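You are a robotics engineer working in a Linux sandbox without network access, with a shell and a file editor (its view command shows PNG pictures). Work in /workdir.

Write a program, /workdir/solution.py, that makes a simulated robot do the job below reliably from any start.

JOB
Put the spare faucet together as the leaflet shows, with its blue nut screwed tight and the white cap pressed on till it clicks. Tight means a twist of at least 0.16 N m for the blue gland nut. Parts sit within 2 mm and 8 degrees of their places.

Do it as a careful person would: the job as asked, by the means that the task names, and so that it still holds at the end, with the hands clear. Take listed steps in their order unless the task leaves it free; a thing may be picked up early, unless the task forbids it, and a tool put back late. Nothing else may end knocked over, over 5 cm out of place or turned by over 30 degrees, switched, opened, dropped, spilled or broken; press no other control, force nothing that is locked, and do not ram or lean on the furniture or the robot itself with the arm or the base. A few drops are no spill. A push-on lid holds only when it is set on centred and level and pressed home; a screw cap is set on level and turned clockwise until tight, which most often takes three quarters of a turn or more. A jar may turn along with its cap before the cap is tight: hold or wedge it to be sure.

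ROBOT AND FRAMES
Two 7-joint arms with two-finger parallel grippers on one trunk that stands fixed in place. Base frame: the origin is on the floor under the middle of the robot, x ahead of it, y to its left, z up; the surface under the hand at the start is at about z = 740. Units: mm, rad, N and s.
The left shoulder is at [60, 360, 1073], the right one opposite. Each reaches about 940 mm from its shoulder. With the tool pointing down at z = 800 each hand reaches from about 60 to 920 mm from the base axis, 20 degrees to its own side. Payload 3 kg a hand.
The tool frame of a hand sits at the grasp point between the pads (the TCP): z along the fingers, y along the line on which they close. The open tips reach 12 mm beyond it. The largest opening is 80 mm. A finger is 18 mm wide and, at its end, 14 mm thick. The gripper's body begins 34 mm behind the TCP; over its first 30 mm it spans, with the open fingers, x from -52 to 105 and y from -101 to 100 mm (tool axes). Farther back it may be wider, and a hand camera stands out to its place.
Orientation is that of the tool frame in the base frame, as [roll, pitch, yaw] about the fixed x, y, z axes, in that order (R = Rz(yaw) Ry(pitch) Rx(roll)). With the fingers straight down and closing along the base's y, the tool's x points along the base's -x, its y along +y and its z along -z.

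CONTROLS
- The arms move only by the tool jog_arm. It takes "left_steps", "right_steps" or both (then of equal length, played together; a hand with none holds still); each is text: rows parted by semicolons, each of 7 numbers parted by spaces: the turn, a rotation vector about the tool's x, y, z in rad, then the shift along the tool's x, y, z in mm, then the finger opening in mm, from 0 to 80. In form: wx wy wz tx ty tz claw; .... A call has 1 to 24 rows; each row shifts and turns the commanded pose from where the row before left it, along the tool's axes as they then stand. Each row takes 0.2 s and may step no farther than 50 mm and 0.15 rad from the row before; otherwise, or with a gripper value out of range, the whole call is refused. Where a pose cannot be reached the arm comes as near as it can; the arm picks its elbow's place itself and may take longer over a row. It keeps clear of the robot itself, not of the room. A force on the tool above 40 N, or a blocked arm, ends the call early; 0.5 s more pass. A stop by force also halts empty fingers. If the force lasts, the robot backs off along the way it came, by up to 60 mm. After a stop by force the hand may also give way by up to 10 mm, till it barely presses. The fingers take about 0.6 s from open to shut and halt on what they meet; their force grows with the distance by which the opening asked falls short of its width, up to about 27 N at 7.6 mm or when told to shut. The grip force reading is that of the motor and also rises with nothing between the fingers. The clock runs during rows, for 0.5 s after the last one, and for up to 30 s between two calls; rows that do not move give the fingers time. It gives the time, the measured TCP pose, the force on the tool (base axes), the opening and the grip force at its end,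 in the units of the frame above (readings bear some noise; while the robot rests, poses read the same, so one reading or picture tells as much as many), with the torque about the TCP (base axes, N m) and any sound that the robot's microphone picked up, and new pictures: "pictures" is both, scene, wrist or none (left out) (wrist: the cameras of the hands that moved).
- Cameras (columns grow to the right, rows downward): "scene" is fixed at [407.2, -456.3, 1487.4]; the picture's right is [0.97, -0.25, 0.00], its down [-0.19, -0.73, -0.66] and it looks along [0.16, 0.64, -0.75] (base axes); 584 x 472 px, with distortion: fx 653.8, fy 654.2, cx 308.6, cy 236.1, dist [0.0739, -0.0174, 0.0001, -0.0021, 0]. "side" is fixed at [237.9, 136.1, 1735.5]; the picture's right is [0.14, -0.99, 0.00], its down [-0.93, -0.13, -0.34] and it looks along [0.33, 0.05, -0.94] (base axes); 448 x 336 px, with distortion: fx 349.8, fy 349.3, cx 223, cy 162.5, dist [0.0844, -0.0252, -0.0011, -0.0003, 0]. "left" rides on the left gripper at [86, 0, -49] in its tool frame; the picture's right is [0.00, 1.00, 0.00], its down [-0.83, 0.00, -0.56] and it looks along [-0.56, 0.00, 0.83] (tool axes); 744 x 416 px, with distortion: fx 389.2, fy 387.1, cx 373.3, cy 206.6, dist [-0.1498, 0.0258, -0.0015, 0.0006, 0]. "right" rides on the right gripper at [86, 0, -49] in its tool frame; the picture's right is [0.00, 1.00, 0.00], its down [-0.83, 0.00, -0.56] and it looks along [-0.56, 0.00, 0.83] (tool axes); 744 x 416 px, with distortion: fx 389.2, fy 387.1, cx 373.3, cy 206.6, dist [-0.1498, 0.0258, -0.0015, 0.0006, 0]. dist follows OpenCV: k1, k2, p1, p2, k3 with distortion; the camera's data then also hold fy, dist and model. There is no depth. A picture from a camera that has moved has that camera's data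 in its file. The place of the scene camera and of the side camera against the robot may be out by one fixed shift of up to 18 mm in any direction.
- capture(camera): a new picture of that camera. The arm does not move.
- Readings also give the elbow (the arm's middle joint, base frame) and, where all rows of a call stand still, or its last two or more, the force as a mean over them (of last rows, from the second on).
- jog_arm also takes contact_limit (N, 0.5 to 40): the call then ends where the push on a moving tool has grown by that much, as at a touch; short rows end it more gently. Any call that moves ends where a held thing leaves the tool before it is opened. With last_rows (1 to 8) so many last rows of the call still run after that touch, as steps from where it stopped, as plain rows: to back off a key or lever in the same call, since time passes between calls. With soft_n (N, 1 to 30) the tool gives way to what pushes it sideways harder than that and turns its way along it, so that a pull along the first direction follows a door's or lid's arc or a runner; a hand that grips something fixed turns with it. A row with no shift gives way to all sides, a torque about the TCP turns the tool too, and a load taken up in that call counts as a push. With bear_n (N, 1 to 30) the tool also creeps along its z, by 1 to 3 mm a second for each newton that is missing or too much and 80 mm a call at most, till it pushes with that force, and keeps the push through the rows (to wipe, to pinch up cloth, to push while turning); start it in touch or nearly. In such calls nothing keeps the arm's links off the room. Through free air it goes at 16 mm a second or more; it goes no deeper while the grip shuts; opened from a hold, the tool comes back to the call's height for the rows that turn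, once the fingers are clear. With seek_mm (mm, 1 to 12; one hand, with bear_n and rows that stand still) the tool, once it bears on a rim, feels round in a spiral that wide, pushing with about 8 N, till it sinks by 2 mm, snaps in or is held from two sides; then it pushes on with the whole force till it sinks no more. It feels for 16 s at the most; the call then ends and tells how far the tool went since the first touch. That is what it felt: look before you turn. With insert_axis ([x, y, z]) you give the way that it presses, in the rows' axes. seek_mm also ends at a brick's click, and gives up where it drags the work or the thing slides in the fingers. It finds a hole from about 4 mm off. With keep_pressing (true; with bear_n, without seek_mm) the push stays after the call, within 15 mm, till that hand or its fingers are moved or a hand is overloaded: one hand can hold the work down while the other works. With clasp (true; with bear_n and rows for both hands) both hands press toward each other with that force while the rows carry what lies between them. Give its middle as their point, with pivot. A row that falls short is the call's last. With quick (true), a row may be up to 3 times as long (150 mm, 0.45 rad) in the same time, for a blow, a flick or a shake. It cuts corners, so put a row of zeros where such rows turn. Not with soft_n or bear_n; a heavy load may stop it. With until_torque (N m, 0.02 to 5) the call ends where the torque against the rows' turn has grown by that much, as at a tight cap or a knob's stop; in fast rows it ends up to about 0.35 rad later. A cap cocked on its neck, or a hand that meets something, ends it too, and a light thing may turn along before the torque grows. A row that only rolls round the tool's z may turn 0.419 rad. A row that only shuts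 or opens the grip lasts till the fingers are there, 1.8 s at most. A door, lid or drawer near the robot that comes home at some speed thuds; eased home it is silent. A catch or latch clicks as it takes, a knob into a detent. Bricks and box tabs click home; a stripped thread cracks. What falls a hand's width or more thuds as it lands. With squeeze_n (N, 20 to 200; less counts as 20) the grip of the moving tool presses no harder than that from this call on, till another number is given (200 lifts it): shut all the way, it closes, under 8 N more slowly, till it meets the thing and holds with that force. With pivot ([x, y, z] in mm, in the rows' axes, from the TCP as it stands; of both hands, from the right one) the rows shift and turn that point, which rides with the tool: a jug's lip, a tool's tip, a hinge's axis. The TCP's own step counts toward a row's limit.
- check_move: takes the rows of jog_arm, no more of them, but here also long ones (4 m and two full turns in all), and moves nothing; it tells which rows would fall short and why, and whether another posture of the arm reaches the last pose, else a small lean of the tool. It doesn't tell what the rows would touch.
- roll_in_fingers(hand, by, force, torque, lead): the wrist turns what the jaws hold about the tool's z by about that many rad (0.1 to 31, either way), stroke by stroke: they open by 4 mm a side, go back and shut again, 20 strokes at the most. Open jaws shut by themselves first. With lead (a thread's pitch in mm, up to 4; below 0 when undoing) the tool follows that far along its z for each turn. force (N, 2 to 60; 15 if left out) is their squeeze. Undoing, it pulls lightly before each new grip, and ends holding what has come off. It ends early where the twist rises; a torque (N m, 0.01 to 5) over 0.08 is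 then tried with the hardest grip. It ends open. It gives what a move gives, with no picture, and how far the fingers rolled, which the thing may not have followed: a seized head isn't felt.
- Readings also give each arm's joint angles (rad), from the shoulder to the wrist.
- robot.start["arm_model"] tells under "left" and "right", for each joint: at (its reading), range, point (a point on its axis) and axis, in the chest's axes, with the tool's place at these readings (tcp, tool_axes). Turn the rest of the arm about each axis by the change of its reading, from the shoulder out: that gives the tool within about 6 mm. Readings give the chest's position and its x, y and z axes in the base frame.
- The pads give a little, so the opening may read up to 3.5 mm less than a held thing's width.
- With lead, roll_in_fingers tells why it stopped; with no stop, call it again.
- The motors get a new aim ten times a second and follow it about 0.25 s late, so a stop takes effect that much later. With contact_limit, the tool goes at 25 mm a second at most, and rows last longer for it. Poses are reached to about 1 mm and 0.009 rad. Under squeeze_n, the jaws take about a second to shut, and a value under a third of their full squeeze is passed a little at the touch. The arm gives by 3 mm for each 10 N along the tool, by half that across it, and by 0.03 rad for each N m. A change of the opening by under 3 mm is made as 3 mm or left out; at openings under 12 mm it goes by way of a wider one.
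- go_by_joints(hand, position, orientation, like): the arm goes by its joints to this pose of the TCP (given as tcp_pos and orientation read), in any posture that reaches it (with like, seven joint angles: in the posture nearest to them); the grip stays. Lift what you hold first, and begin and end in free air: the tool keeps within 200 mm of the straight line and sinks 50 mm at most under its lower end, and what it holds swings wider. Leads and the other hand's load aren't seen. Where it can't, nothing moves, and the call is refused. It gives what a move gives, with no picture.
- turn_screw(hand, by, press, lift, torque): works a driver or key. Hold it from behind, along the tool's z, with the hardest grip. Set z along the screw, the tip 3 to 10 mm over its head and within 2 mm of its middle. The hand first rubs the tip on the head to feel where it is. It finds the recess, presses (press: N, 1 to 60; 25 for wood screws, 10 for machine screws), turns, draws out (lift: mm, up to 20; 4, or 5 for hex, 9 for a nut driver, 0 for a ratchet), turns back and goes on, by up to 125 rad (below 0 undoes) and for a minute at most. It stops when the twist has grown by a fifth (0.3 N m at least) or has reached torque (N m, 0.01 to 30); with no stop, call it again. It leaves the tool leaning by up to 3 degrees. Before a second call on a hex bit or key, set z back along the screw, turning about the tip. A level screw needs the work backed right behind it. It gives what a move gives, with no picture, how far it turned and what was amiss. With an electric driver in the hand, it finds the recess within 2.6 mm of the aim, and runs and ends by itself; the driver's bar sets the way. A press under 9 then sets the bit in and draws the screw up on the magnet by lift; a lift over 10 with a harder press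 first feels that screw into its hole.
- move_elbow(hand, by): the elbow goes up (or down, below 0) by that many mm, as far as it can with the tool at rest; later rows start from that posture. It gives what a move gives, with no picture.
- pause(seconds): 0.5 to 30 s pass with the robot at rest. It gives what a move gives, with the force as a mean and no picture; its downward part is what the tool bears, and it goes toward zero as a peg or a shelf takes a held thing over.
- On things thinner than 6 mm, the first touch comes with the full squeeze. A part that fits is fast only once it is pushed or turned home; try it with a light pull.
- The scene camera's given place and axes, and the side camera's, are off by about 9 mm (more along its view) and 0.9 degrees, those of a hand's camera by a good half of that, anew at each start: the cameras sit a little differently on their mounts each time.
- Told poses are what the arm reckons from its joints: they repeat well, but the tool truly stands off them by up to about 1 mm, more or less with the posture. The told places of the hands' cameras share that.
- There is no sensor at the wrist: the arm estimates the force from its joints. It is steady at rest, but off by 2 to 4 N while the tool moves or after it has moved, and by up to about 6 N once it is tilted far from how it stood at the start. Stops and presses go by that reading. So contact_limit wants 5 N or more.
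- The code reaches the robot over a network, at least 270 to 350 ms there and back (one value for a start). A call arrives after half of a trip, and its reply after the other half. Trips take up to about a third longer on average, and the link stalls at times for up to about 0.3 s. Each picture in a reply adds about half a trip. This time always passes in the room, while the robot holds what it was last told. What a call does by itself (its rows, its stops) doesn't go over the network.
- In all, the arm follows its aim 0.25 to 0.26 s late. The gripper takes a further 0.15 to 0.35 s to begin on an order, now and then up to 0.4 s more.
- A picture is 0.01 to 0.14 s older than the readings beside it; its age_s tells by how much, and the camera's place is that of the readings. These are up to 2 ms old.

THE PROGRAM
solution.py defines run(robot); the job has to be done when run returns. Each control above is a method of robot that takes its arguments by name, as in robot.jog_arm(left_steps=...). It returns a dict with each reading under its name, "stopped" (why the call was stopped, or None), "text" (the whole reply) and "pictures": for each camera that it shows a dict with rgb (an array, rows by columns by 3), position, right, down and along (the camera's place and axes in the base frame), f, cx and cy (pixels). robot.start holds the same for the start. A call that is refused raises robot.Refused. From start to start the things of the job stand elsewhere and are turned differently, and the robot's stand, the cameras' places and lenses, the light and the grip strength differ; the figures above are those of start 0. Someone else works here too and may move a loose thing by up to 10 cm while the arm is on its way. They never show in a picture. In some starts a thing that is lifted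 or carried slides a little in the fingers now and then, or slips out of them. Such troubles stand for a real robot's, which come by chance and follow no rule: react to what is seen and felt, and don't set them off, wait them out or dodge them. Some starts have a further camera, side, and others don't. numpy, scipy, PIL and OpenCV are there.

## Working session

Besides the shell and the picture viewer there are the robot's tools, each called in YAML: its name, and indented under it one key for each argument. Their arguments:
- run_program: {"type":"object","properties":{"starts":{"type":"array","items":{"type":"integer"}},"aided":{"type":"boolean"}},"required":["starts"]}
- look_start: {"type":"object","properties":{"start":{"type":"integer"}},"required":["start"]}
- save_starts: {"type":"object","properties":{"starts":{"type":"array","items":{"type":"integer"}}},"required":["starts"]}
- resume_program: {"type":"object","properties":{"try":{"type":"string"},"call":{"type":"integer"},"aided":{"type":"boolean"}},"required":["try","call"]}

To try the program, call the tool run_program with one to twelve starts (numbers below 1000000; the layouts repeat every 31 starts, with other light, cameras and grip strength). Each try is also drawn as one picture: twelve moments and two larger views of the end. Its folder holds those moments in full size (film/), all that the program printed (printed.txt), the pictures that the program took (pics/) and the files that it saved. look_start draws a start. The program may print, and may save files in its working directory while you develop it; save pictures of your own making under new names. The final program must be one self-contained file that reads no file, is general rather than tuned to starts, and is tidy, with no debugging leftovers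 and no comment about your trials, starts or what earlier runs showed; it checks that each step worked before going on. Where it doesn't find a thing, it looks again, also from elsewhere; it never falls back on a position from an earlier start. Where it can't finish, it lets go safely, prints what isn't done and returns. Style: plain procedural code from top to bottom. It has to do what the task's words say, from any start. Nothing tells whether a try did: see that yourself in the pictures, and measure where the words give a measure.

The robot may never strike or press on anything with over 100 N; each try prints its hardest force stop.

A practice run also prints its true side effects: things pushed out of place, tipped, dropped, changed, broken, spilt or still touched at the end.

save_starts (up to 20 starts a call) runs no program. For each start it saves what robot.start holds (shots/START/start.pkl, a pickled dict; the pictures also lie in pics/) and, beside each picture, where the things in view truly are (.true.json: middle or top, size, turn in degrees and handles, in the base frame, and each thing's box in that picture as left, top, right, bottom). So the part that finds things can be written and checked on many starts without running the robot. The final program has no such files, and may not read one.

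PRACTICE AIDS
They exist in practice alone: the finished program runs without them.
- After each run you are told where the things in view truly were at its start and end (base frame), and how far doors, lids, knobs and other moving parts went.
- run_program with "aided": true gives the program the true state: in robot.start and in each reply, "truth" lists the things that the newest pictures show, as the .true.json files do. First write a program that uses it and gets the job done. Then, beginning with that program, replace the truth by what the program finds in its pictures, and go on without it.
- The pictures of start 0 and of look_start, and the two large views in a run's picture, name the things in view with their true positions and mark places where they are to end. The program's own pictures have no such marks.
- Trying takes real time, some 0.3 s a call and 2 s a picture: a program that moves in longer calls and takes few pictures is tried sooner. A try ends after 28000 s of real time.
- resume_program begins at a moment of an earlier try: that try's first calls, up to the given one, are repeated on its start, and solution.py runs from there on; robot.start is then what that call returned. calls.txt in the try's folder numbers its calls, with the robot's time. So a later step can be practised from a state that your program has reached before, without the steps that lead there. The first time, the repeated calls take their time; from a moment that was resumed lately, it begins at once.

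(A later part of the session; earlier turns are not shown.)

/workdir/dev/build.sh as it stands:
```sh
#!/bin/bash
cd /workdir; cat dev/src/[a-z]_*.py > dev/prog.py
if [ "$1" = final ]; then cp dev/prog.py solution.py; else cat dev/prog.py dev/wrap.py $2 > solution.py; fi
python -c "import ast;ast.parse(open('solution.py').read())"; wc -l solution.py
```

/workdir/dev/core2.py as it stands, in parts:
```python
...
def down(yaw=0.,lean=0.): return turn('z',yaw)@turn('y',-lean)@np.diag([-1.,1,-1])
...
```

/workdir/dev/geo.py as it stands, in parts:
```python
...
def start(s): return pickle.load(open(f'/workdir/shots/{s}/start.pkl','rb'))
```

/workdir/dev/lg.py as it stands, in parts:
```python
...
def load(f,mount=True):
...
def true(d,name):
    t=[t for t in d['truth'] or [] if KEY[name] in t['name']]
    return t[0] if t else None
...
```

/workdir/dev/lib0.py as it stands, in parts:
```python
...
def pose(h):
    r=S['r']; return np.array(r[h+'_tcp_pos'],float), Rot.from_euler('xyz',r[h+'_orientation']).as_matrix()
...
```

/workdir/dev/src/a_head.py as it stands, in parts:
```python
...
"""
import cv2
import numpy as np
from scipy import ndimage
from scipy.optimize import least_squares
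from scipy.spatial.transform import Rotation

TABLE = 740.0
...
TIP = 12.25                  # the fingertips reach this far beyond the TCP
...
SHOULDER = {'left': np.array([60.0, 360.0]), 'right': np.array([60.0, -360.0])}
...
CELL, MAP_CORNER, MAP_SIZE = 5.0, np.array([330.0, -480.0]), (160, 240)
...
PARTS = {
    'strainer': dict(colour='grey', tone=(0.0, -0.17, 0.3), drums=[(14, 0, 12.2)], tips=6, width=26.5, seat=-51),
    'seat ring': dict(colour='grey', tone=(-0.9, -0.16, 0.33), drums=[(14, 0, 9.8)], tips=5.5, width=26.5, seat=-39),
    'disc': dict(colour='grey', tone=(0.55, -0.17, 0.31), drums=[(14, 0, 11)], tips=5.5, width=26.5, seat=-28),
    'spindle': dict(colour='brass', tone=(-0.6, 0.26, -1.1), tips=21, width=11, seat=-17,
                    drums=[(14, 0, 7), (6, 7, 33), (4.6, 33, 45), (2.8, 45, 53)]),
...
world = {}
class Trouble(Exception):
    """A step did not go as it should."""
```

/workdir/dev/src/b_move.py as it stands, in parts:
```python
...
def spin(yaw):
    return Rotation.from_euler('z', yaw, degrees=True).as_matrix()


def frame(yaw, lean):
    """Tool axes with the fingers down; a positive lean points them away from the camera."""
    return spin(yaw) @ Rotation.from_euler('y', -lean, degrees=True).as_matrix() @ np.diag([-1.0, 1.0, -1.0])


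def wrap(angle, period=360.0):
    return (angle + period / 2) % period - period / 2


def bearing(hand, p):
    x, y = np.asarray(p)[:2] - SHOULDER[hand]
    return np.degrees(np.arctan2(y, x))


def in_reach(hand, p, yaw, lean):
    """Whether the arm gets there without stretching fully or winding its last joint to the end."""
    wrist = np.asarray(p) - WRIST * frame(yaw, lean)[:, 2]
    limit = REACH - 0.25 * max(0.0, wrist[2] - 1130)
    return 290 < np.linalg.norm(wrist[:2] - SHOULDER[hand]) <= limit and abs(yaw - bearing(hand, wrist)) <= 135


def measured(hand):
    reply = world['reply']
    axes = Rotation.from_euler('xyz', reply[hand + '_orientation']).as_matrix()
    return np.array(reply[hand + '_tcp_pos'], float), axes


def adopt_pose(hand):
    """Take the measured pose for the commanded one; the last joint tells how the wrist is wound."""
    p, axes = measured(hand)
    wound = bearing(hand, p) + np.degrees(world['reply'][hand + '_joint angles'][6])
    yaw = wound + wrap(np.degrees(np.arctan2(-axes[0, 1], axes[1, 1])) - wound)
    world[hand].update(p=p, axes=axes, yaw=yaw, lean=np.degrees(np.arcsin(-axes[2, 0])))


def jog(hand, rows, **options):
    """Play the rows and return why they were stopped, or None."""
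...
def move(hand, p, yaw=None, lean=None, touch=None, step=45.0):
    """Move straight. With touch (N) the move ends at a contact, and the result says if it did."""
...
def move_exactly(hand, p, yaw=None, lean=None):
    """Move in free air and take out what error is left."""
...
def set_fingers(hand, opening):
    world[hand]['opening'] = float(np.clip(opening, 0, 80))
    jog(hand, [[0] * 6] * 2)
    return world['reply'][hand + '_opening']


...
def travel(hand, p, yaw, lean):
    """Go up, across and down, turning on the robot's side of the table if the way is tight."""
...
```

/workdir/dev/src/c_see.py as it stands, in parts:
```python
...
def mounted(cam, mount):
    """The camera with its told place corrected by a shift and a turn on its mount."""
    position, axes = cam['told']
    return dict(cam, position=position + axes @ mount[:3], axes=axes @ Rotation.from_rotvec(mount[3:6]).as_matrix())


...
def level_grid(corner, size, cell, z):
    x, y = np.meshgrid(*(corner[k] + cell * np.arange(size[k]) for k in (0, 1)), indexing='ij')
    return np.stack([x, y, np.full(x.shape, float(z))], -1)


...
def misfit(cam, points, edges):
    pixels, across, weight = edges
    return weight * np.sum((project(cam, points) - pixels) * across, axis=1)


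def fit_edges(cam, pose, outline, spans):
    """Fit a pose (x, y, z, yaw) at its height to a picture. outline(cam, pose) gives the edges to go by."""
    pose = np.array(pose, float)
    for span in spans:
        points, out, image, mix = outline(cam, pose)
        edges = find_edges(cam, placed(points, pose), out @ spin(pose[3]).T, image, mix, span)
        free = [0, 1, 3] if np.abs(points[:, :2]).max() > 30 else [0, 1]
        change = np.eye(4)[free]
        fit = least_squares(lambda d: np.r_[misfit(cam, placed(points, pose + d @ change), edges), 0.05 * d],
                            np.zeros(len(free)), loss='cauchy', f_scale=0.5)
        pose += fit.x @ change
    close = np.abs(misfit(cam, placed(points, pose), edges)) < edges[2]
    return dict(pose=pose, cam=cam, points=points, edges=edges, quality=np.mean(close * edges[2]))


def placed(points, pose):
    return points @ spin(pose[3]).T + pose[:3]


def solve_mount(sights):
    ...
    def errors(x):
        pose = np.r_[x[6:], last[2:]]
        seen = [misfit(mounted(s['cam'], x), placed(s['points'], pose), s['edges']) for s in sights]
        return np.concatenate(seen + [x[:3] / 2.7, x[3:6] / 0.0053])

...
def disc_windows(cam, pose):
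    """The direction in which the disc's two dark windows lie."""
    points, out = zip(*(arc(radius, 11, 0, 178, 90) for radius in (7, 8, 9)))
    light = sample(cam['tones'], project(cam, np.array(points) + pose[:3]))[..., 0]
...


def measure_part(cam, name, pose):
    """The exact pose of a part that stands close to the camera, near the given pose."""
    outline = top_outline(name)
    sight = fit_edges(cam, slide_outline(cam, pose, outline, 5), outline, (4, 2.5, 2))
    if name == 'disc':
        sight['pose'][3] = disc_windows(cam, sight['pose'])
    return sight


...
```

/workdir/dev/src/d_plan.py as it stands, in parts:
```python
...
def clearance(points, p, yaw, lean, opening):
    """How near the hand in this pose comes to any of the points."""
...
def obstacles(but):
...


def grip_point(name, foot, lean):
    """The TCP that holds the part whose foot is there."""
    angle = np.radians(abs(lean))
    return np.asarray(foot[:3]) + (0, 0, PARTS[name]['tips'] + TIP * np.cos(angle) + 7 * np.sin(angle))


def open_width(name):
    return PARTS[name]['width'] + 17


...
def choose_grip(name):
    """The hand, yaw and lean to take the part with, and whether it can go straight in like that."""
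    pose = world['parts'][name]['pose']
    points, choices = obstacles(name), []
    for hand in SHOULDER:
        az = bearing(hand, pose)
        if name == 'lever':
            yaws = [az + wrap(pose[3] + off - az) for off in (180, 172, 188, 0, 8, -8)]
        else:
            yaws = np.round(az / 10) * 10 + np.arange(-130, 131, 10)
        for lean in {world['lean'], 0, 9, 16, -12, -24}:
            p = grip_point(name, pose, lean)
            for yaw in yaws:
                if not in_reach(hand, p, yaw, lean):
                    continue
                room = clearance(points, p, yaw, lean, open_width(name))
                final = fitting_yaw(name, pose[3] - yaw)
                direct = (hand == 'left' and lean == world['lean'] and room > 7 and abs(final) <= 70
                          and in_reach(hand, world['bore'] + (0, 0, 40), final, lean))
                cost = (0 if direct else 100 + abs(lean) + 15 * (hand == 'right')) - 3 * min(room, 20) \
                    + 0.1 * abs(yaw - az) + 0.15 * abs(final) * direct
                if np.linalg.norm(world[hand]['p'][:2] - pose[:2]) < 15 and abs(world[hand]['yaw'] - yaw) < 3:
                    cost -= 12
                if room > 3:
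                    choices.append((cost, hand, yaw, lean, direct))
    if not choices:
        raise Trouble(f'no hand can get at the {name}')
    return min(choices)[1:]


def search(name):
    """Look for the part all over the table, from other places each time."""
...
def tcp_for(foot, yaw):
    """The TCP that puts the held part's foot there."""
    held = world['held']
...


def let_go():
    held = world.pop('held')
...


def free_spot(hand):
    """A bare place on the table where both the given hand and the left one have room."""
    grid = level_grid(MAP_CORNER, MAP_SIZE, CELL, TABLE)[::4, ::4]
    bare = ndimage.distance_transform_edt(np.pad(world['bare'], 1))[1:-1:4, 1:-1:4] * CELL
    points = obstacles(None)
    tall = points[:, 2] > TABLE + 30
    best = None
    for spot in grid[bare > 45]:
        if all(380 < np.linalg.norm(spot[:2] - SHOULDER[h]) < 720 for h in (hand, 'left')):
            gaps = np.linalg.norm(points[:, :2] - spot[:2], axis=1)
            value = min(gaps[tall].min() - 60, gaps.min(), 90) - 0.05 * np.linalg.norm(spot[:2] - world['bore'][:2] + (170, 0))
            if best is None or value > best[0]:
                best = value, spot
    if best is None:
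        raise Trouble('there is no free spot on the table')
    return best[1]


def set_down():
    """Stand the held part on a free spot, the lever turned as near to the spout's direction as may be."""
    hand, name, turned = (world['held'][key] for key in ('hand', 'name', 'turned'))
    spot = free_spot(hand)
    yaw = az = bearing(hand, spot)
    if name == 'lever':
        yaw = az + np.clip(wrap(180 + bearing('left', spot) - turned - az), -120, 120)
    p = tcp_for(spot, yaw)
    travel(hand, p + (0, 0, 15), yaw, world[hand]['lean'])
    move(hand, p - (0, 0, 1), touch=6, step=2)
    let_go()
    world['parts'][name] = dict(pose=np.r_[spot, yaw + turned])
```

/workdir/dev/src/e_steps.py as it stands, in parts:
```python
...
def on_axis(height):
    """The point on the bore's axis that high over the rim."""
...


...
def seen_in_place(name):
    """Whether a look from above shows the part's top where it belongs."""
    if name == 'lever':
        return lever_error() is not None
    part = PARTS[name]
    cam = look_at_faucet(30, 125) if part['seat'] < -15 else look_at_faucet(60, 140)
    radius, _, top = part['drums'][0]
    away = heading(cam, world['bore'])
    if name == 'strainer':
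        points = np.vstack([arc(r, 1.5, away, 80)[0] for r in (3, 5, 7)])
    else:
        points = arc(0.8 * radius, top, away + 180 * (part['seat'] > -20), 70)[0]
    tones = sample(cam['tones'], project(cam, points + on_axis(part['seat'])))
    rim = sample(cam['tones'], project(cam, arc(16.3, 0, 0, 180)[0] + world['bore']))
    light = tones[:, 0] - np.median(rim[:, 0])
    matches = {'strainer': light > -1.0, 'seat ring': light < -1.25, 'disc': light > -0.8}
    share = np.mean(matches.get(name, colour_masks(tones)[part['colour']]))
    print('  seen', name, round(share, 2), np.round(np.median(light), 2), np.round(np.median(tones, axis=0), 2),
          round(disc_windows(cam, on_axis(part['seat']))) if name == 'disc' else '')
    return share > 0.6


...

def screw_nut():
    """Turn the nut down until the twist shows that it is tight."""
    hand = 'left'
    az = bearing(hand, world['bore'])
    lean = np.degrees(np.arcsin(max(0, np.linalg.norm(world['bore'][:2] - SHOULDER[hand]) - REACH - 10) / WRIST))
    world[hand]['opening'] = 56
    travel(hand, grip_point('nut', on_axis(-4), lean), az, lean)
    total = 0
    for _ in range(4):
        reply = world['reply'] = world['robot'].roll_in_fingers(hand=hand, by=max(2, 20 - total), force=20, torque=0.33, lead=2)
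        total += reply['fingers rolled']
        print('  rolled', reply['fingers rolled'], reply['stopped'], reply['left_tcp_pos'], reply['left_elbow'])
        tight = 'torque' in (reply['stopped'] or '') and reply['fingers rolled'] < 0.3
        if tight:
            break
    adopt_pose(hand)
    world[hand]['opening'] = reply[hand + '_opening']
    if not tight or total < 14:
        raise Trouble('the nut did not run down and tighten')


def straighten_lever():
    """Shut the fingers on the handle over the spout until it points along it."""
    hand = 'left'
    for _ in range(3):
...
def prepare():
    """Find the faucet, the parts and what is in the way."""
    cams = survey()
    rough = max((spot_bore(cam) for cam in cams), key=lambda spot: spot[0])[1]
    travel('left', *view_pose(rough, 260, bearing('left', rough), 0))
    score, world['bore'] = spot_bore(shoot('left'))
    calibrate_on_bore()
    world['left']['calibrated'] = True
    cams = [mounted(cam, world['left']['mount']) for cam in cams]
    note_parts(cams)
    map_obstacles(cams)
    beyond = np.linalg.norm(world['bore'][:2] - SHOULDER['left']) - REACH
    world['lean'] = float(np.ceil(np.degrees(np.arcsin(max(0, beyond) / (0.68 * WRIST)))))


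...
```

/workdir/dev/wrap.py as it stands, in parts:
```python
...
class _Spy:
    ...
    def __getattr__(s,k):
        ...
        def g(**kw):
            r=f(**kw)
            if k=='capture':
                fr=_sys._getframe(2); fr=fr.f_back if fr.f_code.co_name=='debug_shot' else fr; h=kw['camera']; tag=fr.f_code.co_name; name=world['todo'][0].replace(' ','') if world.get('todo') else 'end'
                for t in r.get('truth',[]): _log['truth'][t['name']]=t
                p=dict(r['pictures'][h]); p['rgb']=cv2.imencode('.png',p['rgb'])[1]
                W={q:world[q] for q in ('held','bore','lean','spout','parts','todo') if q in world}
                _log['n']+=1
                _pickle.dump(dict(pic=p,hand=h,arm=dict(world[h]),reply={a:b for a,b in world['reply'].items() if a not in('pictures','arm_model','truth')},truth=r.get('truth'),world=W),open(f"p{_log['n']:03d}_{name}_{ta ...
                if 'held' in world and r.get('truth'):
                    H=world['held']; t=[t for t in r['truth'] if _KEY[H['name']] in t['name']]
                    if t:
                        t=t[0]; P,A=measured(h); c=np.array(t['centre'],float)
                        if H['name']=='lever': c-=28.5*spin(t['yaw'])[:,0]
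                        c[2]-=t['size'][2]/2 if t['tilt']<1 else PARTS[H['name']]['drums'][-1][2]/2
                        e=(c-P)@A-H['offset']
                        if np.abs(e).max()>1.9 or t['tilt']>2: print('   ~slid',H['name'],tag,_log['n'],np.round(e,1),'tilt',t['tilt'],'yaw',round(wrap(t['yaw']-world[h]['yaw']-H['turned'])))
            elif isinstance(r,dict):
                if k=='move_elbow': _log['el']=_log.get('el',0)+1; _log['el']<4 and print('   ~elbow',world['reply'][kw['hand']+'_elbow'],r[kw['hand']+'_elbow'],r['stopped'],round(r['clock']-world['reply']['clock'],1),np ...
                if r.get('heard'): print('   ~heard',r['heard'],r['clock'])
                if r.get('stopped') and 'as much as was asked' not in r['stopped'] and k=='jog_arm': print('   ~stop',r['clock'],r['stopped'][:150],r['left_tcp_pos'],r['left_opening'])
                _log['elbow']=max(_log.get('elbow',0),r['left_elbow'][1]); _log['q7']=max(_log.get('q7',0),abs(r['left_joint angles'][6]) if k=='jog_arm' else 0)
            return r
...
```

View /workdir/dev/m.png

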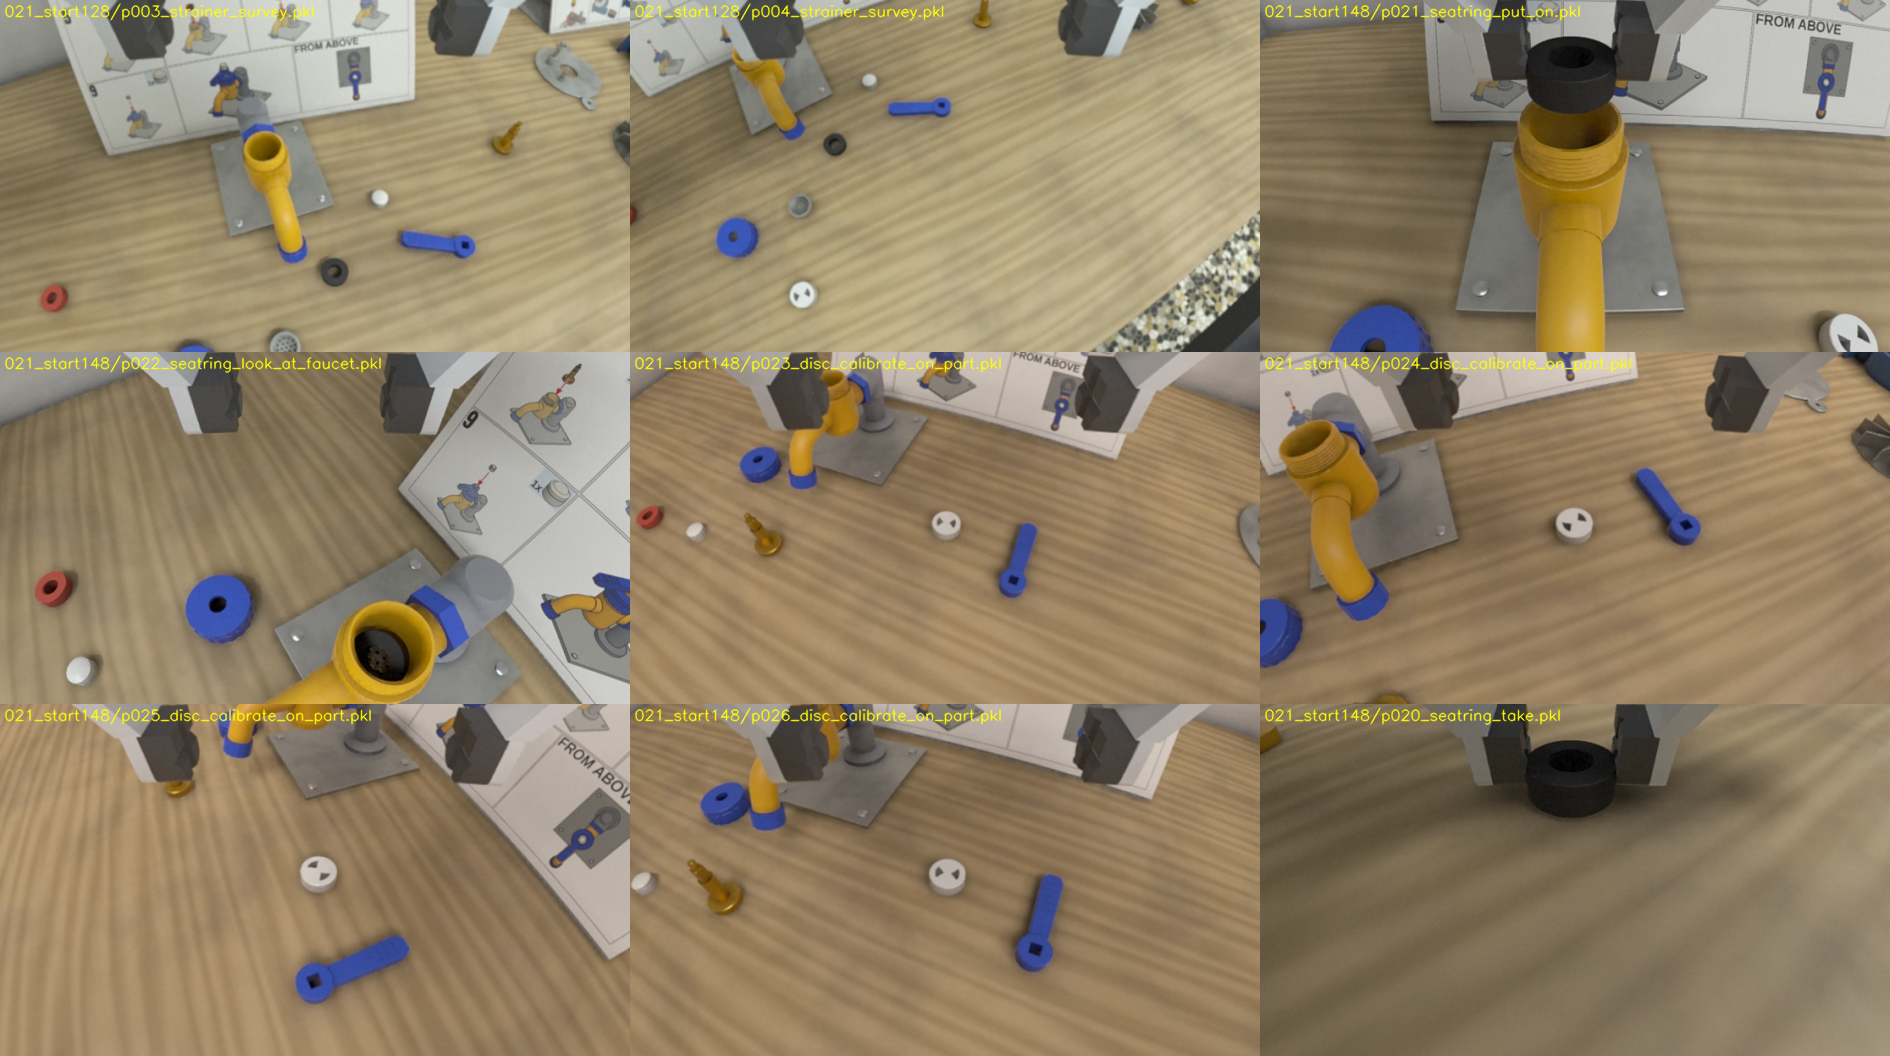

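```bash
cd /workdir; ls shots/4 shots/4/pics; python - <<'E'
import json,glob
for s in (4,24):
    seen={}
    for f in glob.glob(f'/workdir/shots/{s}/pics/*.true.json'):
        j=json.load(open(f))
        for t in (j if isinstance(j,list) else j.get('things',j)): seen[t['name']]=t
    for k,t in seen.items():
        if 'leaf' in k or 'body' in k or 'stand' in k: print(s,{a:b for a,b in t.items() if a!='box'})
    print(list(seen))
E
cat dev/summ.py | head -30
```

```text
shots/4:
pics
start.pkl

shots/4/pics:
000_left.json
000_left.png
000_left.true.json
000_right.json
000_right.png
000_right.true.json
000_scene.json
000_scene.png
000_scene.true.json
000_side.json
000_side.png
000_side.true.json
['steel strainer cup', 'black seat ring', 'white valve disc', 'brass spindle', 'red packing ring', 'blue faucet lever', 'blue gland nut', 'white lever cap']
['steel strainer cup', 'black seat ring', 'white valve disc', 'brass spindle', 'red packing ring', 'blue faucet lever', 'blue gland nut', 'white lever cap']
import pickle,json,glob,numpy as np
for s in list(range(34))+[62]:
    d=pickle.load(open(f'shots/{s}/start.pkl','rb'))
    T={}
    for f in glob.glob(f'shots/{s}/pics/*.true.json'):
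        for t in json.load(open(f))['things']: T[t['name']]=t
    print('==',s,d['left_tcp_pos'],d['right_tcp_pos'],d['chest position'],{c:p['rgb'].shape[:2] for c,p in d['pictures'].items()}, round(d['pictures']['left']['f']))
    print('   ', '; '.join(f"{n} {t['centre']} y{t['yaw']:.0f} t{t['tilt']}" for n,t in sorted(T.items())))
```

```bash
cd /workdir; python - <<'E'
import json,glob,pickle,re,collections
L=collections.defaultdict(dict)
for f in glob.glob('shots/*/pics/*.true.json'):
    s=int(f.split('/')[1])%31
    for t in json.load(open(f))['things']: L[s][t['name']]=t
for f in glob.glob('runs/02*/p00[1-4]*.pkl'):
    s=int(re.search(r'start(\d+)',f).group(1))%31
    for t in pickle.load(open(f,'rb'))['truth'] or []: L[s].setdefault(t['name'],t)
for s in range(31):
    lf=[t for n,t in L[s].items() if 'faucet leaf' in n]
    print(s,len([n for n in L[s] if any(k in n for k in('strainer','seat ring','valve disc','spindle','packing','gland','faucet lever','lever cap'))]),[(t['centre'],t['size'],t['yaw']) for t in lf], [n for n in L[s] if 'faucet' in n and 'le' not in n])
pickle.dump(dict(L),open('dev/layouts.pkl','wb'))
E
ls runs/007_start100 runs/008_start112 | head -30
```

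```text
0 8 [([976.0, 243.0, 873.0], [420.0, 193.0, 265.0], -91.0)] []
1 8 [([919.0, 70.0, 873.0], [420.0, 193.0, 265.0], -90.0)] []
2 8 [([940.0, 142.0, 873.0], [420.0, 193.0, 265.0], -86.0)] []
3 8 [([921.0, 40.0, 873.0], [420.0, 193.0, 265.0], -92.0)] []
4 8 [([923.0, 46.0, 873.0], [420.0, 193.0, 265.0], -96.0)] []
5 8 [] []
6 8 [] []
7 8 [] []
8 8 [([939.0, -18.0, 873.0], [420.0, 193.0, 265.0], -101.0)] []
9 8 [] []
10 8 [] []
11 8 [] []
12 8 [] []
13 8 [] []
14 8 [] []
15 8 [] []
16 8 [] []
17 8 [] []
18 8 [] []
19 8 [] []
20 8 [] []
21 8 [] []
22 8 [] []
23 8 [] []
24 8 [] []
25 8 [] []
26 8 [] []
27 8 [([915.0, 14.0, 873.0], [420.0, 193.0, 265.0], -91.0)] []
28 8 [] []
29 8 [] []
30 8 [([968.0, 107.0, 873.0], [420.0, 193.0, 265.0], -93.0)] []
runs/007_start100:
calls.txt
film
film.png
ov0.pkl
ov1.pkl
pics
printed.txt
solution.py

runs/008_start112:
calls.txt
film
film.png
ov0.pkl
ov1.pkl
pics
printed.txt
solution.py
```

```bash
cd /workdir; cat > dev/ed.py <<'E'
A,B,C,D,E_=['/workdir/dev/src/'+n for n in('a_head.py','b_move.py','c_see.py','d_plan.py','e_steps.py')]
def sub(f,a,b):
    s=open(f).read(); assert s.count(a)==1,(f,s.count(a),a); open(f,'w').write(s.replace(a,b))
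def fn(f,name,new):
    """replace a whole top-level function"""
    import re
    s=open(f).read(); m=re.search(r'^def '+name+r'\(.*?(?=^\S|\Z)',s[s.index('def '+name+'('):],re.S|re.M)
    i=s.index('def '+name+'('); j=re.search(r'\n\n\n(?=\S)|\Z',s[i:]).start()+i
    tail=s[j:]
    if not new: tail=tail.lstrip('\n')
    open(f,'w').write(s[:i]+new.strip('\n')+(tail if tail or not new else '\n\n\n'))
E
python - <<'E'
import sys; sys.path.insert(0,'dev')
from ed import *
sub(C,'''    if name == 'disc':
        sight['pose'][3] = disc_windows(cam, sight['pose'])
    return sight''','''    if name == 'disc':
        sight['pose'][3] = disc_windows(cam, sight['pose'])
    return sight''')
sub(C,"return dict(pose=pose, cam=cam, points=points, edges=edges,","return dict(pose=pose, cam=cam, points=points @ spin(pose[3]).T, edges=edges,")
sub(C,'''        pose = np.r_[x[6:], last[2:]]
        seen = [misfit(mounted(s['cam'], x), placed(s['points'], pose), s['edges']) for s in sights]''','''        seen = [misfit(mounted(s['cam'], x), s['points'] + (*x[6:], last[2]), s['edges']) for s in sights]''')
fn(D,'grip_point','''
def grip_point(name, foot, lean):
    """The TCP that holds the part whose foot is there; a steep hand holds it lower down."""
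    angle = np.radians(abs(lean))
    tips = 2.5 if abs(lean) > 20 and name != 'spindle' else PARTS[name]['tips']
    return np.asarray(foot[:3]) + (0, 0, tips + TIP * np.cos(angle) + 7 * np.sin(angle))
''')
sub(D,"{world['lean'], 0, 9, 16, -12, -24}","{world['lean'], 0, 9, 16, -12, -24, -34, -42}")
fn(D,'free_spot','''
def free_spots():
    """Bare places on the table within the left hand's easy reach, the roomiest first."""
    grid = level_grid(MAP_CORNER, MAP_SIZE, CELL, TABLE)[::4, ::4]
    bare = ndimage.distance_transform_edt(np.pad(world['bare'], 1))[1:-1:4, 1:-1:4] * CELL
    spots = grid[(bare > 45) & (np.abs(np.linalg.norm(grid[..., :2] - SHOULDER['left'], axis=2) - 550) < 170)]
    points = obstacles(None)
    gaps = cdist(spots[:, :2], points[:, :2]) - 60 * (points[:, 2] > TABLE + 30)
    far = np.linalg.norm(spots - world['bore'] + (170, 0, 105), axis=1)
    return spots[np.argsort(0.05 * far - np.minimum(gaps.min(axis=1), 90))]
''')
fn(D,'set_down','''
def set_down():
    """Stand the held part on a free spot, the lever turned as near to the spout's direction as may be."""
    hand, name, turned = (world['held'][key] for key in ('hand', 'name', 'turned'))
    points, lean = obstacles(None), world[hand]['lean']
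    for spot, turn in itertools.product(free_spots(), (0, 40, -40, 80, -80)):
        yaw = az = bearing(hand, spot)
        if name == 'lever':
            yaw += np.clip(wrap(180 + bearing('left', spot) - turned - az), -120, 120)
        yaw += turn
        p = tcp_for(spot, yaw)
        if in_reach(hand, p, yaw, lean) and clearance(points, p, yaw, lean, open_width(name)) > 15:
            travel(hand, p + (0, 0, 15), yaw, lean)
            move(hand, p - (0, 0, 1), touch=6, step=2)
            let_go()
            world['parts'][name] = dict(pose=np.r_[spot, yaw + turned])
            return
    raise Trouble('there is no free spot on the table')
''')
sub(A,"import cv2\n","import itertools\n\nimport cv2\n")
sub(A,"from scipy.spatial.transform","from scipy.spatial.distance import cdist\nfrom scipy.spatial.transform")
E
dev/build.sh; cat > /tmp/a.py <<'E'
import sys; sys.path.insert(0,'dev')
from lg import *
W=pickle.load(open('runs/021_start128/world.pkl','rb')); world.update(W)
n='seat ring'; pose=W['parts'][n]['pose']; pts=obstacles(n); print(pose)
for lean in (16,22,-24,-34,-42):
    print(lean,[int(clearance(pts,grip_point(n,pose,lean),y,lean,open_width(n))) for y in range(-180,180,15)])
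p=grip_point(n,pose,0); d=np.linalg.norm(pts[:,:2]-p[:2],axis=1); print(np.round(pts[np.argsort(d)[:5]]),np.sort(d)[:5])
print(choose_grip(n)); print(free_spots()[:3])
E
python /tmp/a.py
```

```text
1053 solution.py
[617.01010153  37.28329269 740.           0.        ]
16 [0, 0, 0, 0, 0, 0, 0, 0, 0, 0, 0, 0, 0, 0, 1, 1, 1, 0, 0, 0, 0, 0, 0, 0]
22 [0, 0, 0, 0, 0, 0, 0, 0, 0, 0, 0, 0, 2, 2, 3, 4, 3, 0, 0, 0, 0, 0, 0, 0]
-24 [0, 0, 0, 0, 0, 0, 0, 0, 0, 0, 0, 0, 0, 0, 0, 0, 0, 0, 0, 0, 0, 0, 0, 0]
-34 [0, 0, 1, 0, 0, 0, 0, 0, 0, 0, 0, 0, 0, 0, 0, 0, 0, 0, 0, 0, 0, 0, 0, 0]
-42 [3, 7, 10, 11, 9, 7, 4, 0, 0, 0, 0, 0, 0, 0, 0, 0, 0, 0, 0, 0, 0, 0, 0, 0]
[[638.  61. 769.]
 [638.  61. 804.]
 [638.  61. 810.]
 [638.  61. 786.]
 [638.  61. 792.]] [31.91639381 31.91639381 31.91639381 31.91639381 31.91639381]
('left', np.float64(-140.0), -42, False)
[[490.  20. 740.]
 [470.  40. 740.]
 [490.   0. 740.]]
```

run_program:
  starts: [128,148]
  aided: true

```text
start 128: the program ran to its end; ended at 664 s after 400 calls; force stops 0; side effects: none; picture: runs/022_start128/film.png
truly, at the start (base frame, mm): steel strainer cup middle [564.0, 104.0, 746.0], turned 28.0 degrees; black seat ring middle [618.0, 36.0, 745.0], turned -151.0 degrees; white valve disc middle [471.0, 142.0, 745.0], turned 81.0 degrees; brass spindle middle [698.0, -230.0, 766.0], turned 2.0 degrees; red packing ring middle [677.0, 334.0, 745.0], turned -108.0 degrees; blue faucet lever middle [609.0, -79.0, 746.0], turned 62.0 degrees; blue gland nut middle [568.0, 189.0, 748.0], turned -79.0 degrees; white lever cap middle [679.0, -41.0, 746.0], turned 44.0 degrees; faucet leaflet middle [923.0, 46.0, 873.0], turned -96.0 degrees
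truly, at the end (base frame, mm): steel strainer cup middle [720.0, 70.0, 800.0], turned 56.0 degrees; black seat ring middle [720.0, 70.0, 811.0], turned -4.0 degrees; white valve disc middle [720.0, 70.0, 822.0], turned 88.0 degrees; red packing ring middle [720.0, 70.0, 841.0], turned -109.0 degrees; blue faucet lever middle [692.0, 71.0, 867.0], turned 179.0 degrees; blue gland nut middle [720.0, 70.0, 844.0], turned -57.0 degrees; white lever cap middle [720.0, 70.0, 880.0], turned -7.0 degrees; fan wheel middle [620.0, -460.0, 761.0], turned -90.0 degrees
   ~elbow [-77.9, -379.0, 1368.0] [-70.1, -360.9, 1373.0] None 1.3 [0.2 0.1 0. ]
prepared [719.88  70.51 845.  ] [-4.9 -2.8  3.7] lean 0.0 missing []
  plan strainer left -30 0.0 True [563. 104.   0.]
strainer short -0.5
  seen strainer 0.67 -0.93 [-0.76  0.11 -0.15] 
  plan seat ring left -140 -42 False [617.  37.   0.]
   ~elbow [247.2, 255.0, 1319.2] [247.2, 255.0, 1319.2] None 1.1 [ 0.  -0.1  0.1]
   ~elbow [244.0, 254.0, 1321.1] [245.0, 254.2, 1319.9] None 1.3 [ 0.   0.  -0.4]
  plan seat ring left -40 0.0 True [490.  20. 102.]
   ~slid seat ring put_on 24 [ 0.3 -0.5 -2.1] tilt 1 yaw -52
seat ring short 0.6
  seen seat ring 1.0 -1.79 [-1.59 -0.06  0.24] 
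  plan disc left -90 0.0 True [470. 145.   0.]
  plan disc left -10 0.0 True [471. 143.  81.]
disc short -0.1
  seen disc 1.0 -0.2 [-0.01 -0.09  0.26] -85
  plan spindle right 10 0.0 False [ 695. -227.    0.]
  plan spindle left -40 0.0 True [490.  20.  31.]
spindle short -0.2
  seen spindle 1.0 -0.83 [-0.73  0.19 -1.09] 
  spindle high -0.6
  square 0 7.4
  plan packing ring left 0 0.0 True [676. 335.   0.]
packing ring short 1.3
  seen packing ring 1.0 -0.79 [-0.83  0.78  0.13] 
  plan nut left -20 0.0 True [568. 190.   0.]
nut short 0.4
  seen nut 1.0 0.01 [-0.63 -0.64  1.29] 
  rolled 18.658 the twist at the wrist rose to the torque asked for [720.5, 70.3, 853.9] [345.9, 310.0, 1222.1]
  rolled 0.017 the twist at the wrist rose to the torque asked for [720.6, 70.4, 853.9] [346.0, 312.0, 1223.0]
  plan lever left -117 0.0 True [ 595. -104.   63.]
  plan lever left -118 0.0 True [ 596. -104.   62.]
   ~slid lever put_on 57 [ 0.6 -0.2  2.1] tilt 5 yaw -1
lever short 1.0
lever 179.0 16.3
lever 179.0 16.3
  plan cap left 50 0.0 True [680. -41.   0.]
cap short 0.8
   ~heard snap 641.4
  seen cap 1.0 1.33 [ 0.56 -0.16  0.31] 
lever 178.0 16.3
END 6 elbow 392.1 q7 2.21 cpu 18 pics 65 todo []

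start 148: the program ran to its end; ended at 540 s after 297 calls; force stops 0; side effects: tp nut is still touched; picture: runs/022_start148/film.png
truly, at the start (base frame, mm): steel strainer cup middle [720.0, 271.0, 746.0], turned -60.0 degrees; black seat ring middle [538.0, -7.0, 745.0], turned 55.0 degrees; white valve disc middle [765.0, -77.0, 745.0], turned 103.0 degrees; brass spindle middle [679.0, 79.0, 766.0], turned -90.0 degrees; red packing ring middle [648.0, 244.0, 745.0], turned 162.0 degrees; blue faucet lever middle [757.0, -155.0, 746.0], turned 0.0 degrees; blue gland nut middle [764.0, 161.0, 748.0], turned -126.0 degrees; white lever cap middle [658.0, 167.0, 746.0], turned -83.0 degrees
truly, at the end (base frame, mm): steel strainer cup middle [820.0, 70.0, 800.0], turned -51.0 degrees; black seat ring middle [820.0, 70.0, 811.0], turned 108.0 degrees; white valve disc middle [820.0, 70.0, 822.0], turned 90.0 degrees; brass spindle middle [819.0, 70.0, 854.0], turned -90.0 degrees; red packing ring middle [820.0, 70.0, 841.0], turned 172.0 degrees; blue faucet lever middle [757.0, -155.0, 746.0], turned 0.0 degrees; blue gland nut middle [820.0, 70.0, 846.0], turned -11.0 degrees; white lever cap middle [658.0, 167.0, 746.0], turned -83.0 degrees; faucet leaflet middle [1038.0, -25.0, 873.0], turned -91.0 degrees
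   ~elbow [-85.9, -397.1, 1362.9] [-53.8, -326.9, 1376.9] None 1.6 [-0.2  0.5  0.2]
prepared [820.07  69.28 845.  ] [-0.2  4.3  2. ] lean 8.0 missing []
  plan strainer left -10 8.0 True [719. 270.   0.]
strainer short 0.3
  seen strainer 0.81 -0.86 [-0.68  0.11 -0.15] 
  plan seat ring left -40 8.0 True [538.  -7.   0.]
seat ring short 1.3
  seen seat ring 1.0 -1.96 [-1.75 -0.04  0.25] 
  plan disc right 20 0 False [764. -77.   0.]
   ~elbow [324.0, -322.9, 1262.0] [314.0, -296.0, 1267.8] None 1.4 [0.1 0.2 0.5]
  plan disc left 40 8.0 True [530. 140. -50.]
   ~elbow [-73.9, -365.9, 1371.0] [-60.1, -338.9, 1375.9] None 1.4 [ 0.6 -0.5  0. ]
disc short -0.3
  seen disc 1.0 -0.21 [-0.05 -0.09  0.26] -83
  plan spindle left -10 8.0 True [677.  79.   0.]
spindle short -0.2
  seen spindle 1.0 -0.93 [-0.82  0.19 -1.1 ] 
  spindle high -0.4
  square 0 7.3
  plan packing ring left -10 8.0 True [649. 243.   0.]
packing ring short 0.1
  seen packing ring 1.0 -0.87 [-0.69  0.77  0.13] 
  plan nut left -50 8.0 True [764. 160.   0.]
   ~slid nut take 47 [ 2.1  0.  -0.8] tilt 0 yaw -125
nut short 0.6
  seen nut 1.0 0.01 [-0.64 -0.67  1.31] 
  rolled 10.053 None [820.7, 70.6, 858.6] [365.9, 246.0, 1070.0]
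  rolled 1.641 the arm has no room for the strokes [819.7, 69.6, 857.9] [365.0, 244.1, 1078.9]
  rolled 0.14 the arm has no room for the strokes [819.6, 69.6, 857.9] [365.1, 243.9, 1074.0]
  rolled 0.0 the wrist has no room to roll [819.6, 69.6, 857.9] [365.1, 243.9, 1074.0]
Not done: nut, lever, cap (the nut did not run down and tighten)
The hands could not be moved clear (the arm fell short of its aim)
END 6 elbow 391.9 q7 1.723 cpu 12 pics 49 todo ['nut', 'lever', 'cap']
```

```bash
cd /workdir; python - <<'E'
import sys; sys.path.insert(0,'dev')
from ed import *
fn(B,'move','''
def move(hand, p, yaw=None, lean=None, step=45.0, **limit):
    """Move straight. With a limit of force or torque, the result says whether that ended the move."""
    arm = world[hand]
    start = np.array([*arm['p'], arm['yaw'], arm['lean']])
    goal = np.array([*p, arm['yaw'] if yaw is None else yaw, arm['lean'] if lean is None else lean], float)
    way = goal - start
    count = max(np.linalg.norm(way[:3]) / step, np.linalg.norm(way[3:]) / 7.0, 0.5)
    count = int(np.ceil(count if limit else 1.5 * count))
    rows, here, axes = [], arm['p'], arm['axes']
    for t in np.arange(1, count + 1) / count:
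        pose = start + way * (t if limit else t * t * (3 - 2 * t))
        turned = frame(*pose[3:])
        rows.append([*Rotation.from_matrix(axes.T @ turned).as_rotvec(), *(axes.T @ (pose[:3] - here))])
        here, axes = pose[:3], turned
    stopped = jog(hand, rows, **limit)
    if not stopped:
        arm.update(p=goal[:3], axes=axes, yaw=goal[3], lean=goal[4])
        if not limit and np.linalg.norm(measured(hand)[0] - goal[:3]) > 30:
            adopt_pose(hand)
            raise Trouble('the arm fell short of its aim')
        return False
    if 'contact_limit' in limit and 'as much as was asked' in stopped:
        along = np.clip((measured(hand)[0] - start[:3]) @ way[:3] / (way[:3] @ way[:3]), 0, 1)
        arm['p'] = start[:3] + along * way[:3]
        return True
    adopt_pose(hand)
    if 'until_torque' in limit and ('torque' in stopped or 'twist' in stopped):
        return True
    raise Trouble(stopped)
''')
import re
for f in (D,E_):
    s=open(f).read(); s=re.sub(r'touch=(\d+), step=([\d.]+)',r'step=\2, contact_limit=\1',s); open(f,'w').write(s)
fn(E_,'screw_nut','''
def screw_nut():
    """Turn the nut down by quarter turns until a fresh grip meets the full twist at once."""
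    hand, lean = 'left', world['lean']
    p, yaw = grip_point('nut', on_axis(-6), lean), bearing(hand, world['bore']) + 45
    world[hand]['opening'] = 54
    travel(hand, p, yaw, lean)
    total = 0
    for _ in range(20):
        move_exactly(hand, p, yaw, lean)
        set_fingers(hand, 0)
        before = world['reply']['left_wrist_torque'][2]
        stopped = move(hand, p - (0, 0, 1), yaw - 90, until_torque=0.25)
        twist = world['reply']['left_wrist_torque'][2] - before
        turned = yaw - world[hand]['yaw']
        total += turned
        print('  stroke', stopped, round(turned), round(twist, 2), world['reply']['left_contact_force'], world['reply']['left_opening'], world['reply']['left_elbow'])
        set_fingers(hand, 54)
        if stopped and turned < 30 and twist > 0.2:
            if total < 800:
                break
            return
    raise Trouble('the nut did not run down and tighten')
''')
sub(E_,"light > -1.0, 'seat ring': light < -1.25","light > -1.25, 'seat ring': light < -1.2")
sub(E_,'''          round(disc_windows(cam, on_axis(part['seat']))) if name == 'disc' else '')''','''          )''')
sub(E_,'''    world['lean'] = float(''','''    seen_in_place('strainer')
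    world['lean'] = float(''')
sub('dev/wrap.py',"_log['el']<4 and","False and")
E
dev/build.sh
```

```text
1059 solution.py
```

run_program:
  starts: [148,129]
  aided: true

```text
start 148: the program ran to its end; ended at 700 s after 410 calls; force stops 0; side effects: none; picture: runs/023_start148/film.png
truly, at the start (base frame, mm): steel strainer cup middle [720.0, 271.0, 746.0], turned -60.0 degrees; black seat ring middle [538.0, -7.0, 745.0], turned 55.0 degrees; white valve disc middle [765.0, -77.0, 745.0], turned 103.0 degrees; brass spindle middle [679.0, 79.0, 766.0], turned -90.0 degrees; red packing ring middle [648.0, 244.0, 745.0], turned 162.0 degrees; blue faucet lever middle [757.0, -155.0, 746.0], turned 0.0 degrees; blue gland nut middle [764.0, 161.0, 748.0], turned -126.0 degrees; white lever cap middle [658.0, 167.0, 746.0], turned -83.0 degrees
truly, at the end (base frame, mm): steel strainer cup middle [820.0, 70.0, 800.0], turned -55.0 degrees; black seat ring middle [820.0, 69.0, 811.0], turned 91.0 degrees; white valve disc middle [820.0, 70.0, 822.0], turned 100.0 degrees; brass spindle middle [820.0, 70.0, 854.0], turned -90.0 degrees; red packing ring middle [820.0, 70.0, 841.0], turned 173.0 degrees; blue faucet lever middle [757.0, -155.0, 746.0], turned 0.0 degrees; blue gland nut middle [820.0, 70.0, 844.0], turned -69.0 degrees; white lever cap middle [658.0, 167.0, 746.0], turned -83.0 degrees
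0.03 [-2.0, 0.3, 1.1] 43.4 [367.9, 270.0, 1131.0]
  stroke False 90 -0.06 [-1.5, 1.2, 0.3] 43.2 [367.8, 268.9, 1131.0]
  stroke False 90 0.04 [0.1, -0.3, 1.3] 43.2 [368.1, 269.2, 1131.0]
  stroke False 90 -0.05 [1.5, 1.9, 1.0] 43.0 [367.8, 269.0, 1133.1]
  stroke False 90 -0.02 [-0.5, 2.8, 0.7] 43.0 [367.9, 269.0, 1133.0]
  stroke False 90 -0.05 [-7.1, 4.0, 1.8] 42.9 [367.8, 267.9, 1131.0]
   ~stop 618.6 stopped in row 13 (left hand): the torque grew by the amount asked; the commanded pose is now the measured one [819.8, 69.9, 856.5] 43.0
  stroke True 77 -0.11 [-1.1, 0.3, -0.6] 43.0 [364.9, 264.9, 1141.1]
   ~stop 630.7 stopped in row 2 (left hand): the torque grew by the amount asked; the commanded pose is now the measured one [820.0, 69.6, 857.6] 44.1
  stroke True 3 0.05 [-0.8, -1.2, -0.4] 44.1 [355.1, 233.0, 1134.0]
   ~stop 636.5 stopped in row 2 (left hand): the torque grew by the amount asked; the commanded pose is now the measured one [819.5, 69.6, 857.8] 43.9
  stroke True 2 -0.18 [-1.2, 0.8, -0.1] 43.9 [355.0, 233.0, 1134.0]
   ~stop 645.4 stopped in row 2 (left hand): the torque grew by the amount asked; the commanded pose is now the measured one [819.7, 69.6, 857.8] 44.1
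  stroke True 3 -0.26 [2.4, 0.4, -0.8] 44.1 [355.1, 234.0, 1133.8]
   ~stop 654.4 stopped in row 2 (left hand): the torque grew by the amount asked; the commanded pose is now the measured one [819.0, 69.3, 858.4] 43.9
  stroke True 4 -0.4 [-0.6, 0.6, -1.2] 43.9 [354.1, 233.1, 1135.9]
   ~stop 663.5 stopped in row 3 (left hand): the torque grew by the amount asked; the commanded pose is now the measured one [818.7, 69.1, 858.1] 43.9
  stroke True 5 -0.35 [-3.9, -0.2, -0.6] 43.9 [354.0, 233.9, 1138.0]
   ~stop 670.9 stopped in row 2 (left hand): the torque grew by the amount asked; the commanded pose is now the measured one [820.1, 69.8, 857.6] 43.9
  stroke True 2 -0.2 [-0.3, 0.5, -0.3] 43.9 [355.0, 233.0, 1133.8]
   ~stop 679.9 stopped in row 2 (left hand): the torque grew by the amount asked; the commanded pose is now the measured one [819.8, 69.7, 857.9] 43.9
  stroke True 1 -0.19 [-2.9, -0.4, -0.6] 43.9 [355.0, 233.1, 1134.2]
   ~stop 688.8 stopped in row 2 (left hand): the torque grew by the amount asked; the commanded pose is now the measured one [819.1, 69.4, 858.6] 43.9
  stroke True 2 -0.16 [-3.4, 0.4, 0.7] 43.9 [354.0, 233.0, 1134.0]
Not done: nut, lever, cap (the nut did not run down and tighten)
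END 5 elbow 404.0 q7 1.726 cpu 12 pics 50 todo ['nut', 'lever', 'cap']

start 129: the program ran to its end; ended at 410 s after 273 calls; force stops 0; side effects: none; picture: runs/023_start129/film.png
truly, at the start (base frame, mm): steel strainer cup middle [823.0, 243.0, 746.0], turned -134.0 degrees; black seat ring middle [812.0, -145.0, 745.0], turned 96.0 degrees; white valve disc middle [653.0, -18.0, 745.0], turned 54.0 degrees; brass spindle middle [731.0, 195.0, 766.0], turned -15.0 degrees; red packing ring middle [594.0, 194.0, 745.0], turned -19.0 degrees; blue faucet lever middle [503.0, -67.0, 746.0], turned -109.0 degrees; blue gland nut middle [626.0, 74.0, 748.0], turned -63.0 degrees; white lever cap middle [736.0, -61.0, 746.0], turned -2.0 degrees; fan wheel middle [620.0, -460.0, 761.0], turned -90.0 degrees
truly, at the end (base frame, mm): steel strainer cup middle [720.0, 71.0, 800.0], turned -120.0 degrees; black seat ring middle [720.0, 71.0, 811.0], turned 150.0 degrees; white valve disc middle [720.0, 70.0, 822.0], turned -85.0 degrees; brass spindle middle [720.0, 71.0, 854.0], turned 90.0 degrees; red packing ring middle [720.0, 70.0, 841.0], turned 1.0 degrees; blue faucet lever middle [503.0, -67.0, 746.0], turned -109.0 degrees; blue gland nut middle [626.0, 74.0, 748.0], turned -63.0 degrees; white lever cap middle [736.0, -61.0, 746.0], turned -2.0 degrees; fan wheel middle [620.0, -460.0, 761.0], turned -90.0 degrees
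  seen strainer 0.0 -1.92 [-1.74  0.37 -0.54]
prepared [719.25  70.39 845.  ] [-1.7 -5.1  4.9] lean 0.0 missing []
  plan strainer left -10 0.0 True [821. 243.   0.]
strainer short 0.5
  seen strainer 0.87 -0.82 [-0.62  0.09 -0.08]
  plan seat ring right 20 0.0 False [ 810. -145.    0.]
   ~slid seat ring take 25 [ 3.1  0.  -0.5] tilt 0 yaw 96
  plan seat ring left -30 0.0 True [490. 120.  28.]
seat ring short -0.2
  seen seat ring 1.0 -1.9 [-1.72 -0.02  0.22]
  plan disc left 90 0.0 True [651. -18.   0.]
   ~slid disc put_on 34 [-0.8  0.6  3.7] tilt 0 yaw 4
disc short -0.1
  seen disc 1.0 -0.26 [-0.07 -0.09  0.25]
  plan spindle left -50 0.0 True [729. 194.   0.]
spindle short -0.3
  seen spindle 1.0 -0.88 [-0.73  0.18 -1.09]
  spindle high -1.0
  square 0 10.2
  square -25 7.5
  plan packing ring left -20 0.0 True [595. 194.   0.]
packing ring short -0.9
  seen packing ring 1.0 -0.78 [-0.66  0.77  0.13]
nut: no hand can get at the nut
nut: no hand can get at the nut
nut: no hand can get at the nut
nut: no hand can get at the nut
nut: no hand can get at the nut
nut: no hand can get at the nut
Not done: nut, lever, cap (the nut could not be fitted)
END 4 elbow 408.1 q7 2.07 cpu 13 pics 45 todo ['nut', 'lever', 'cap']
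```

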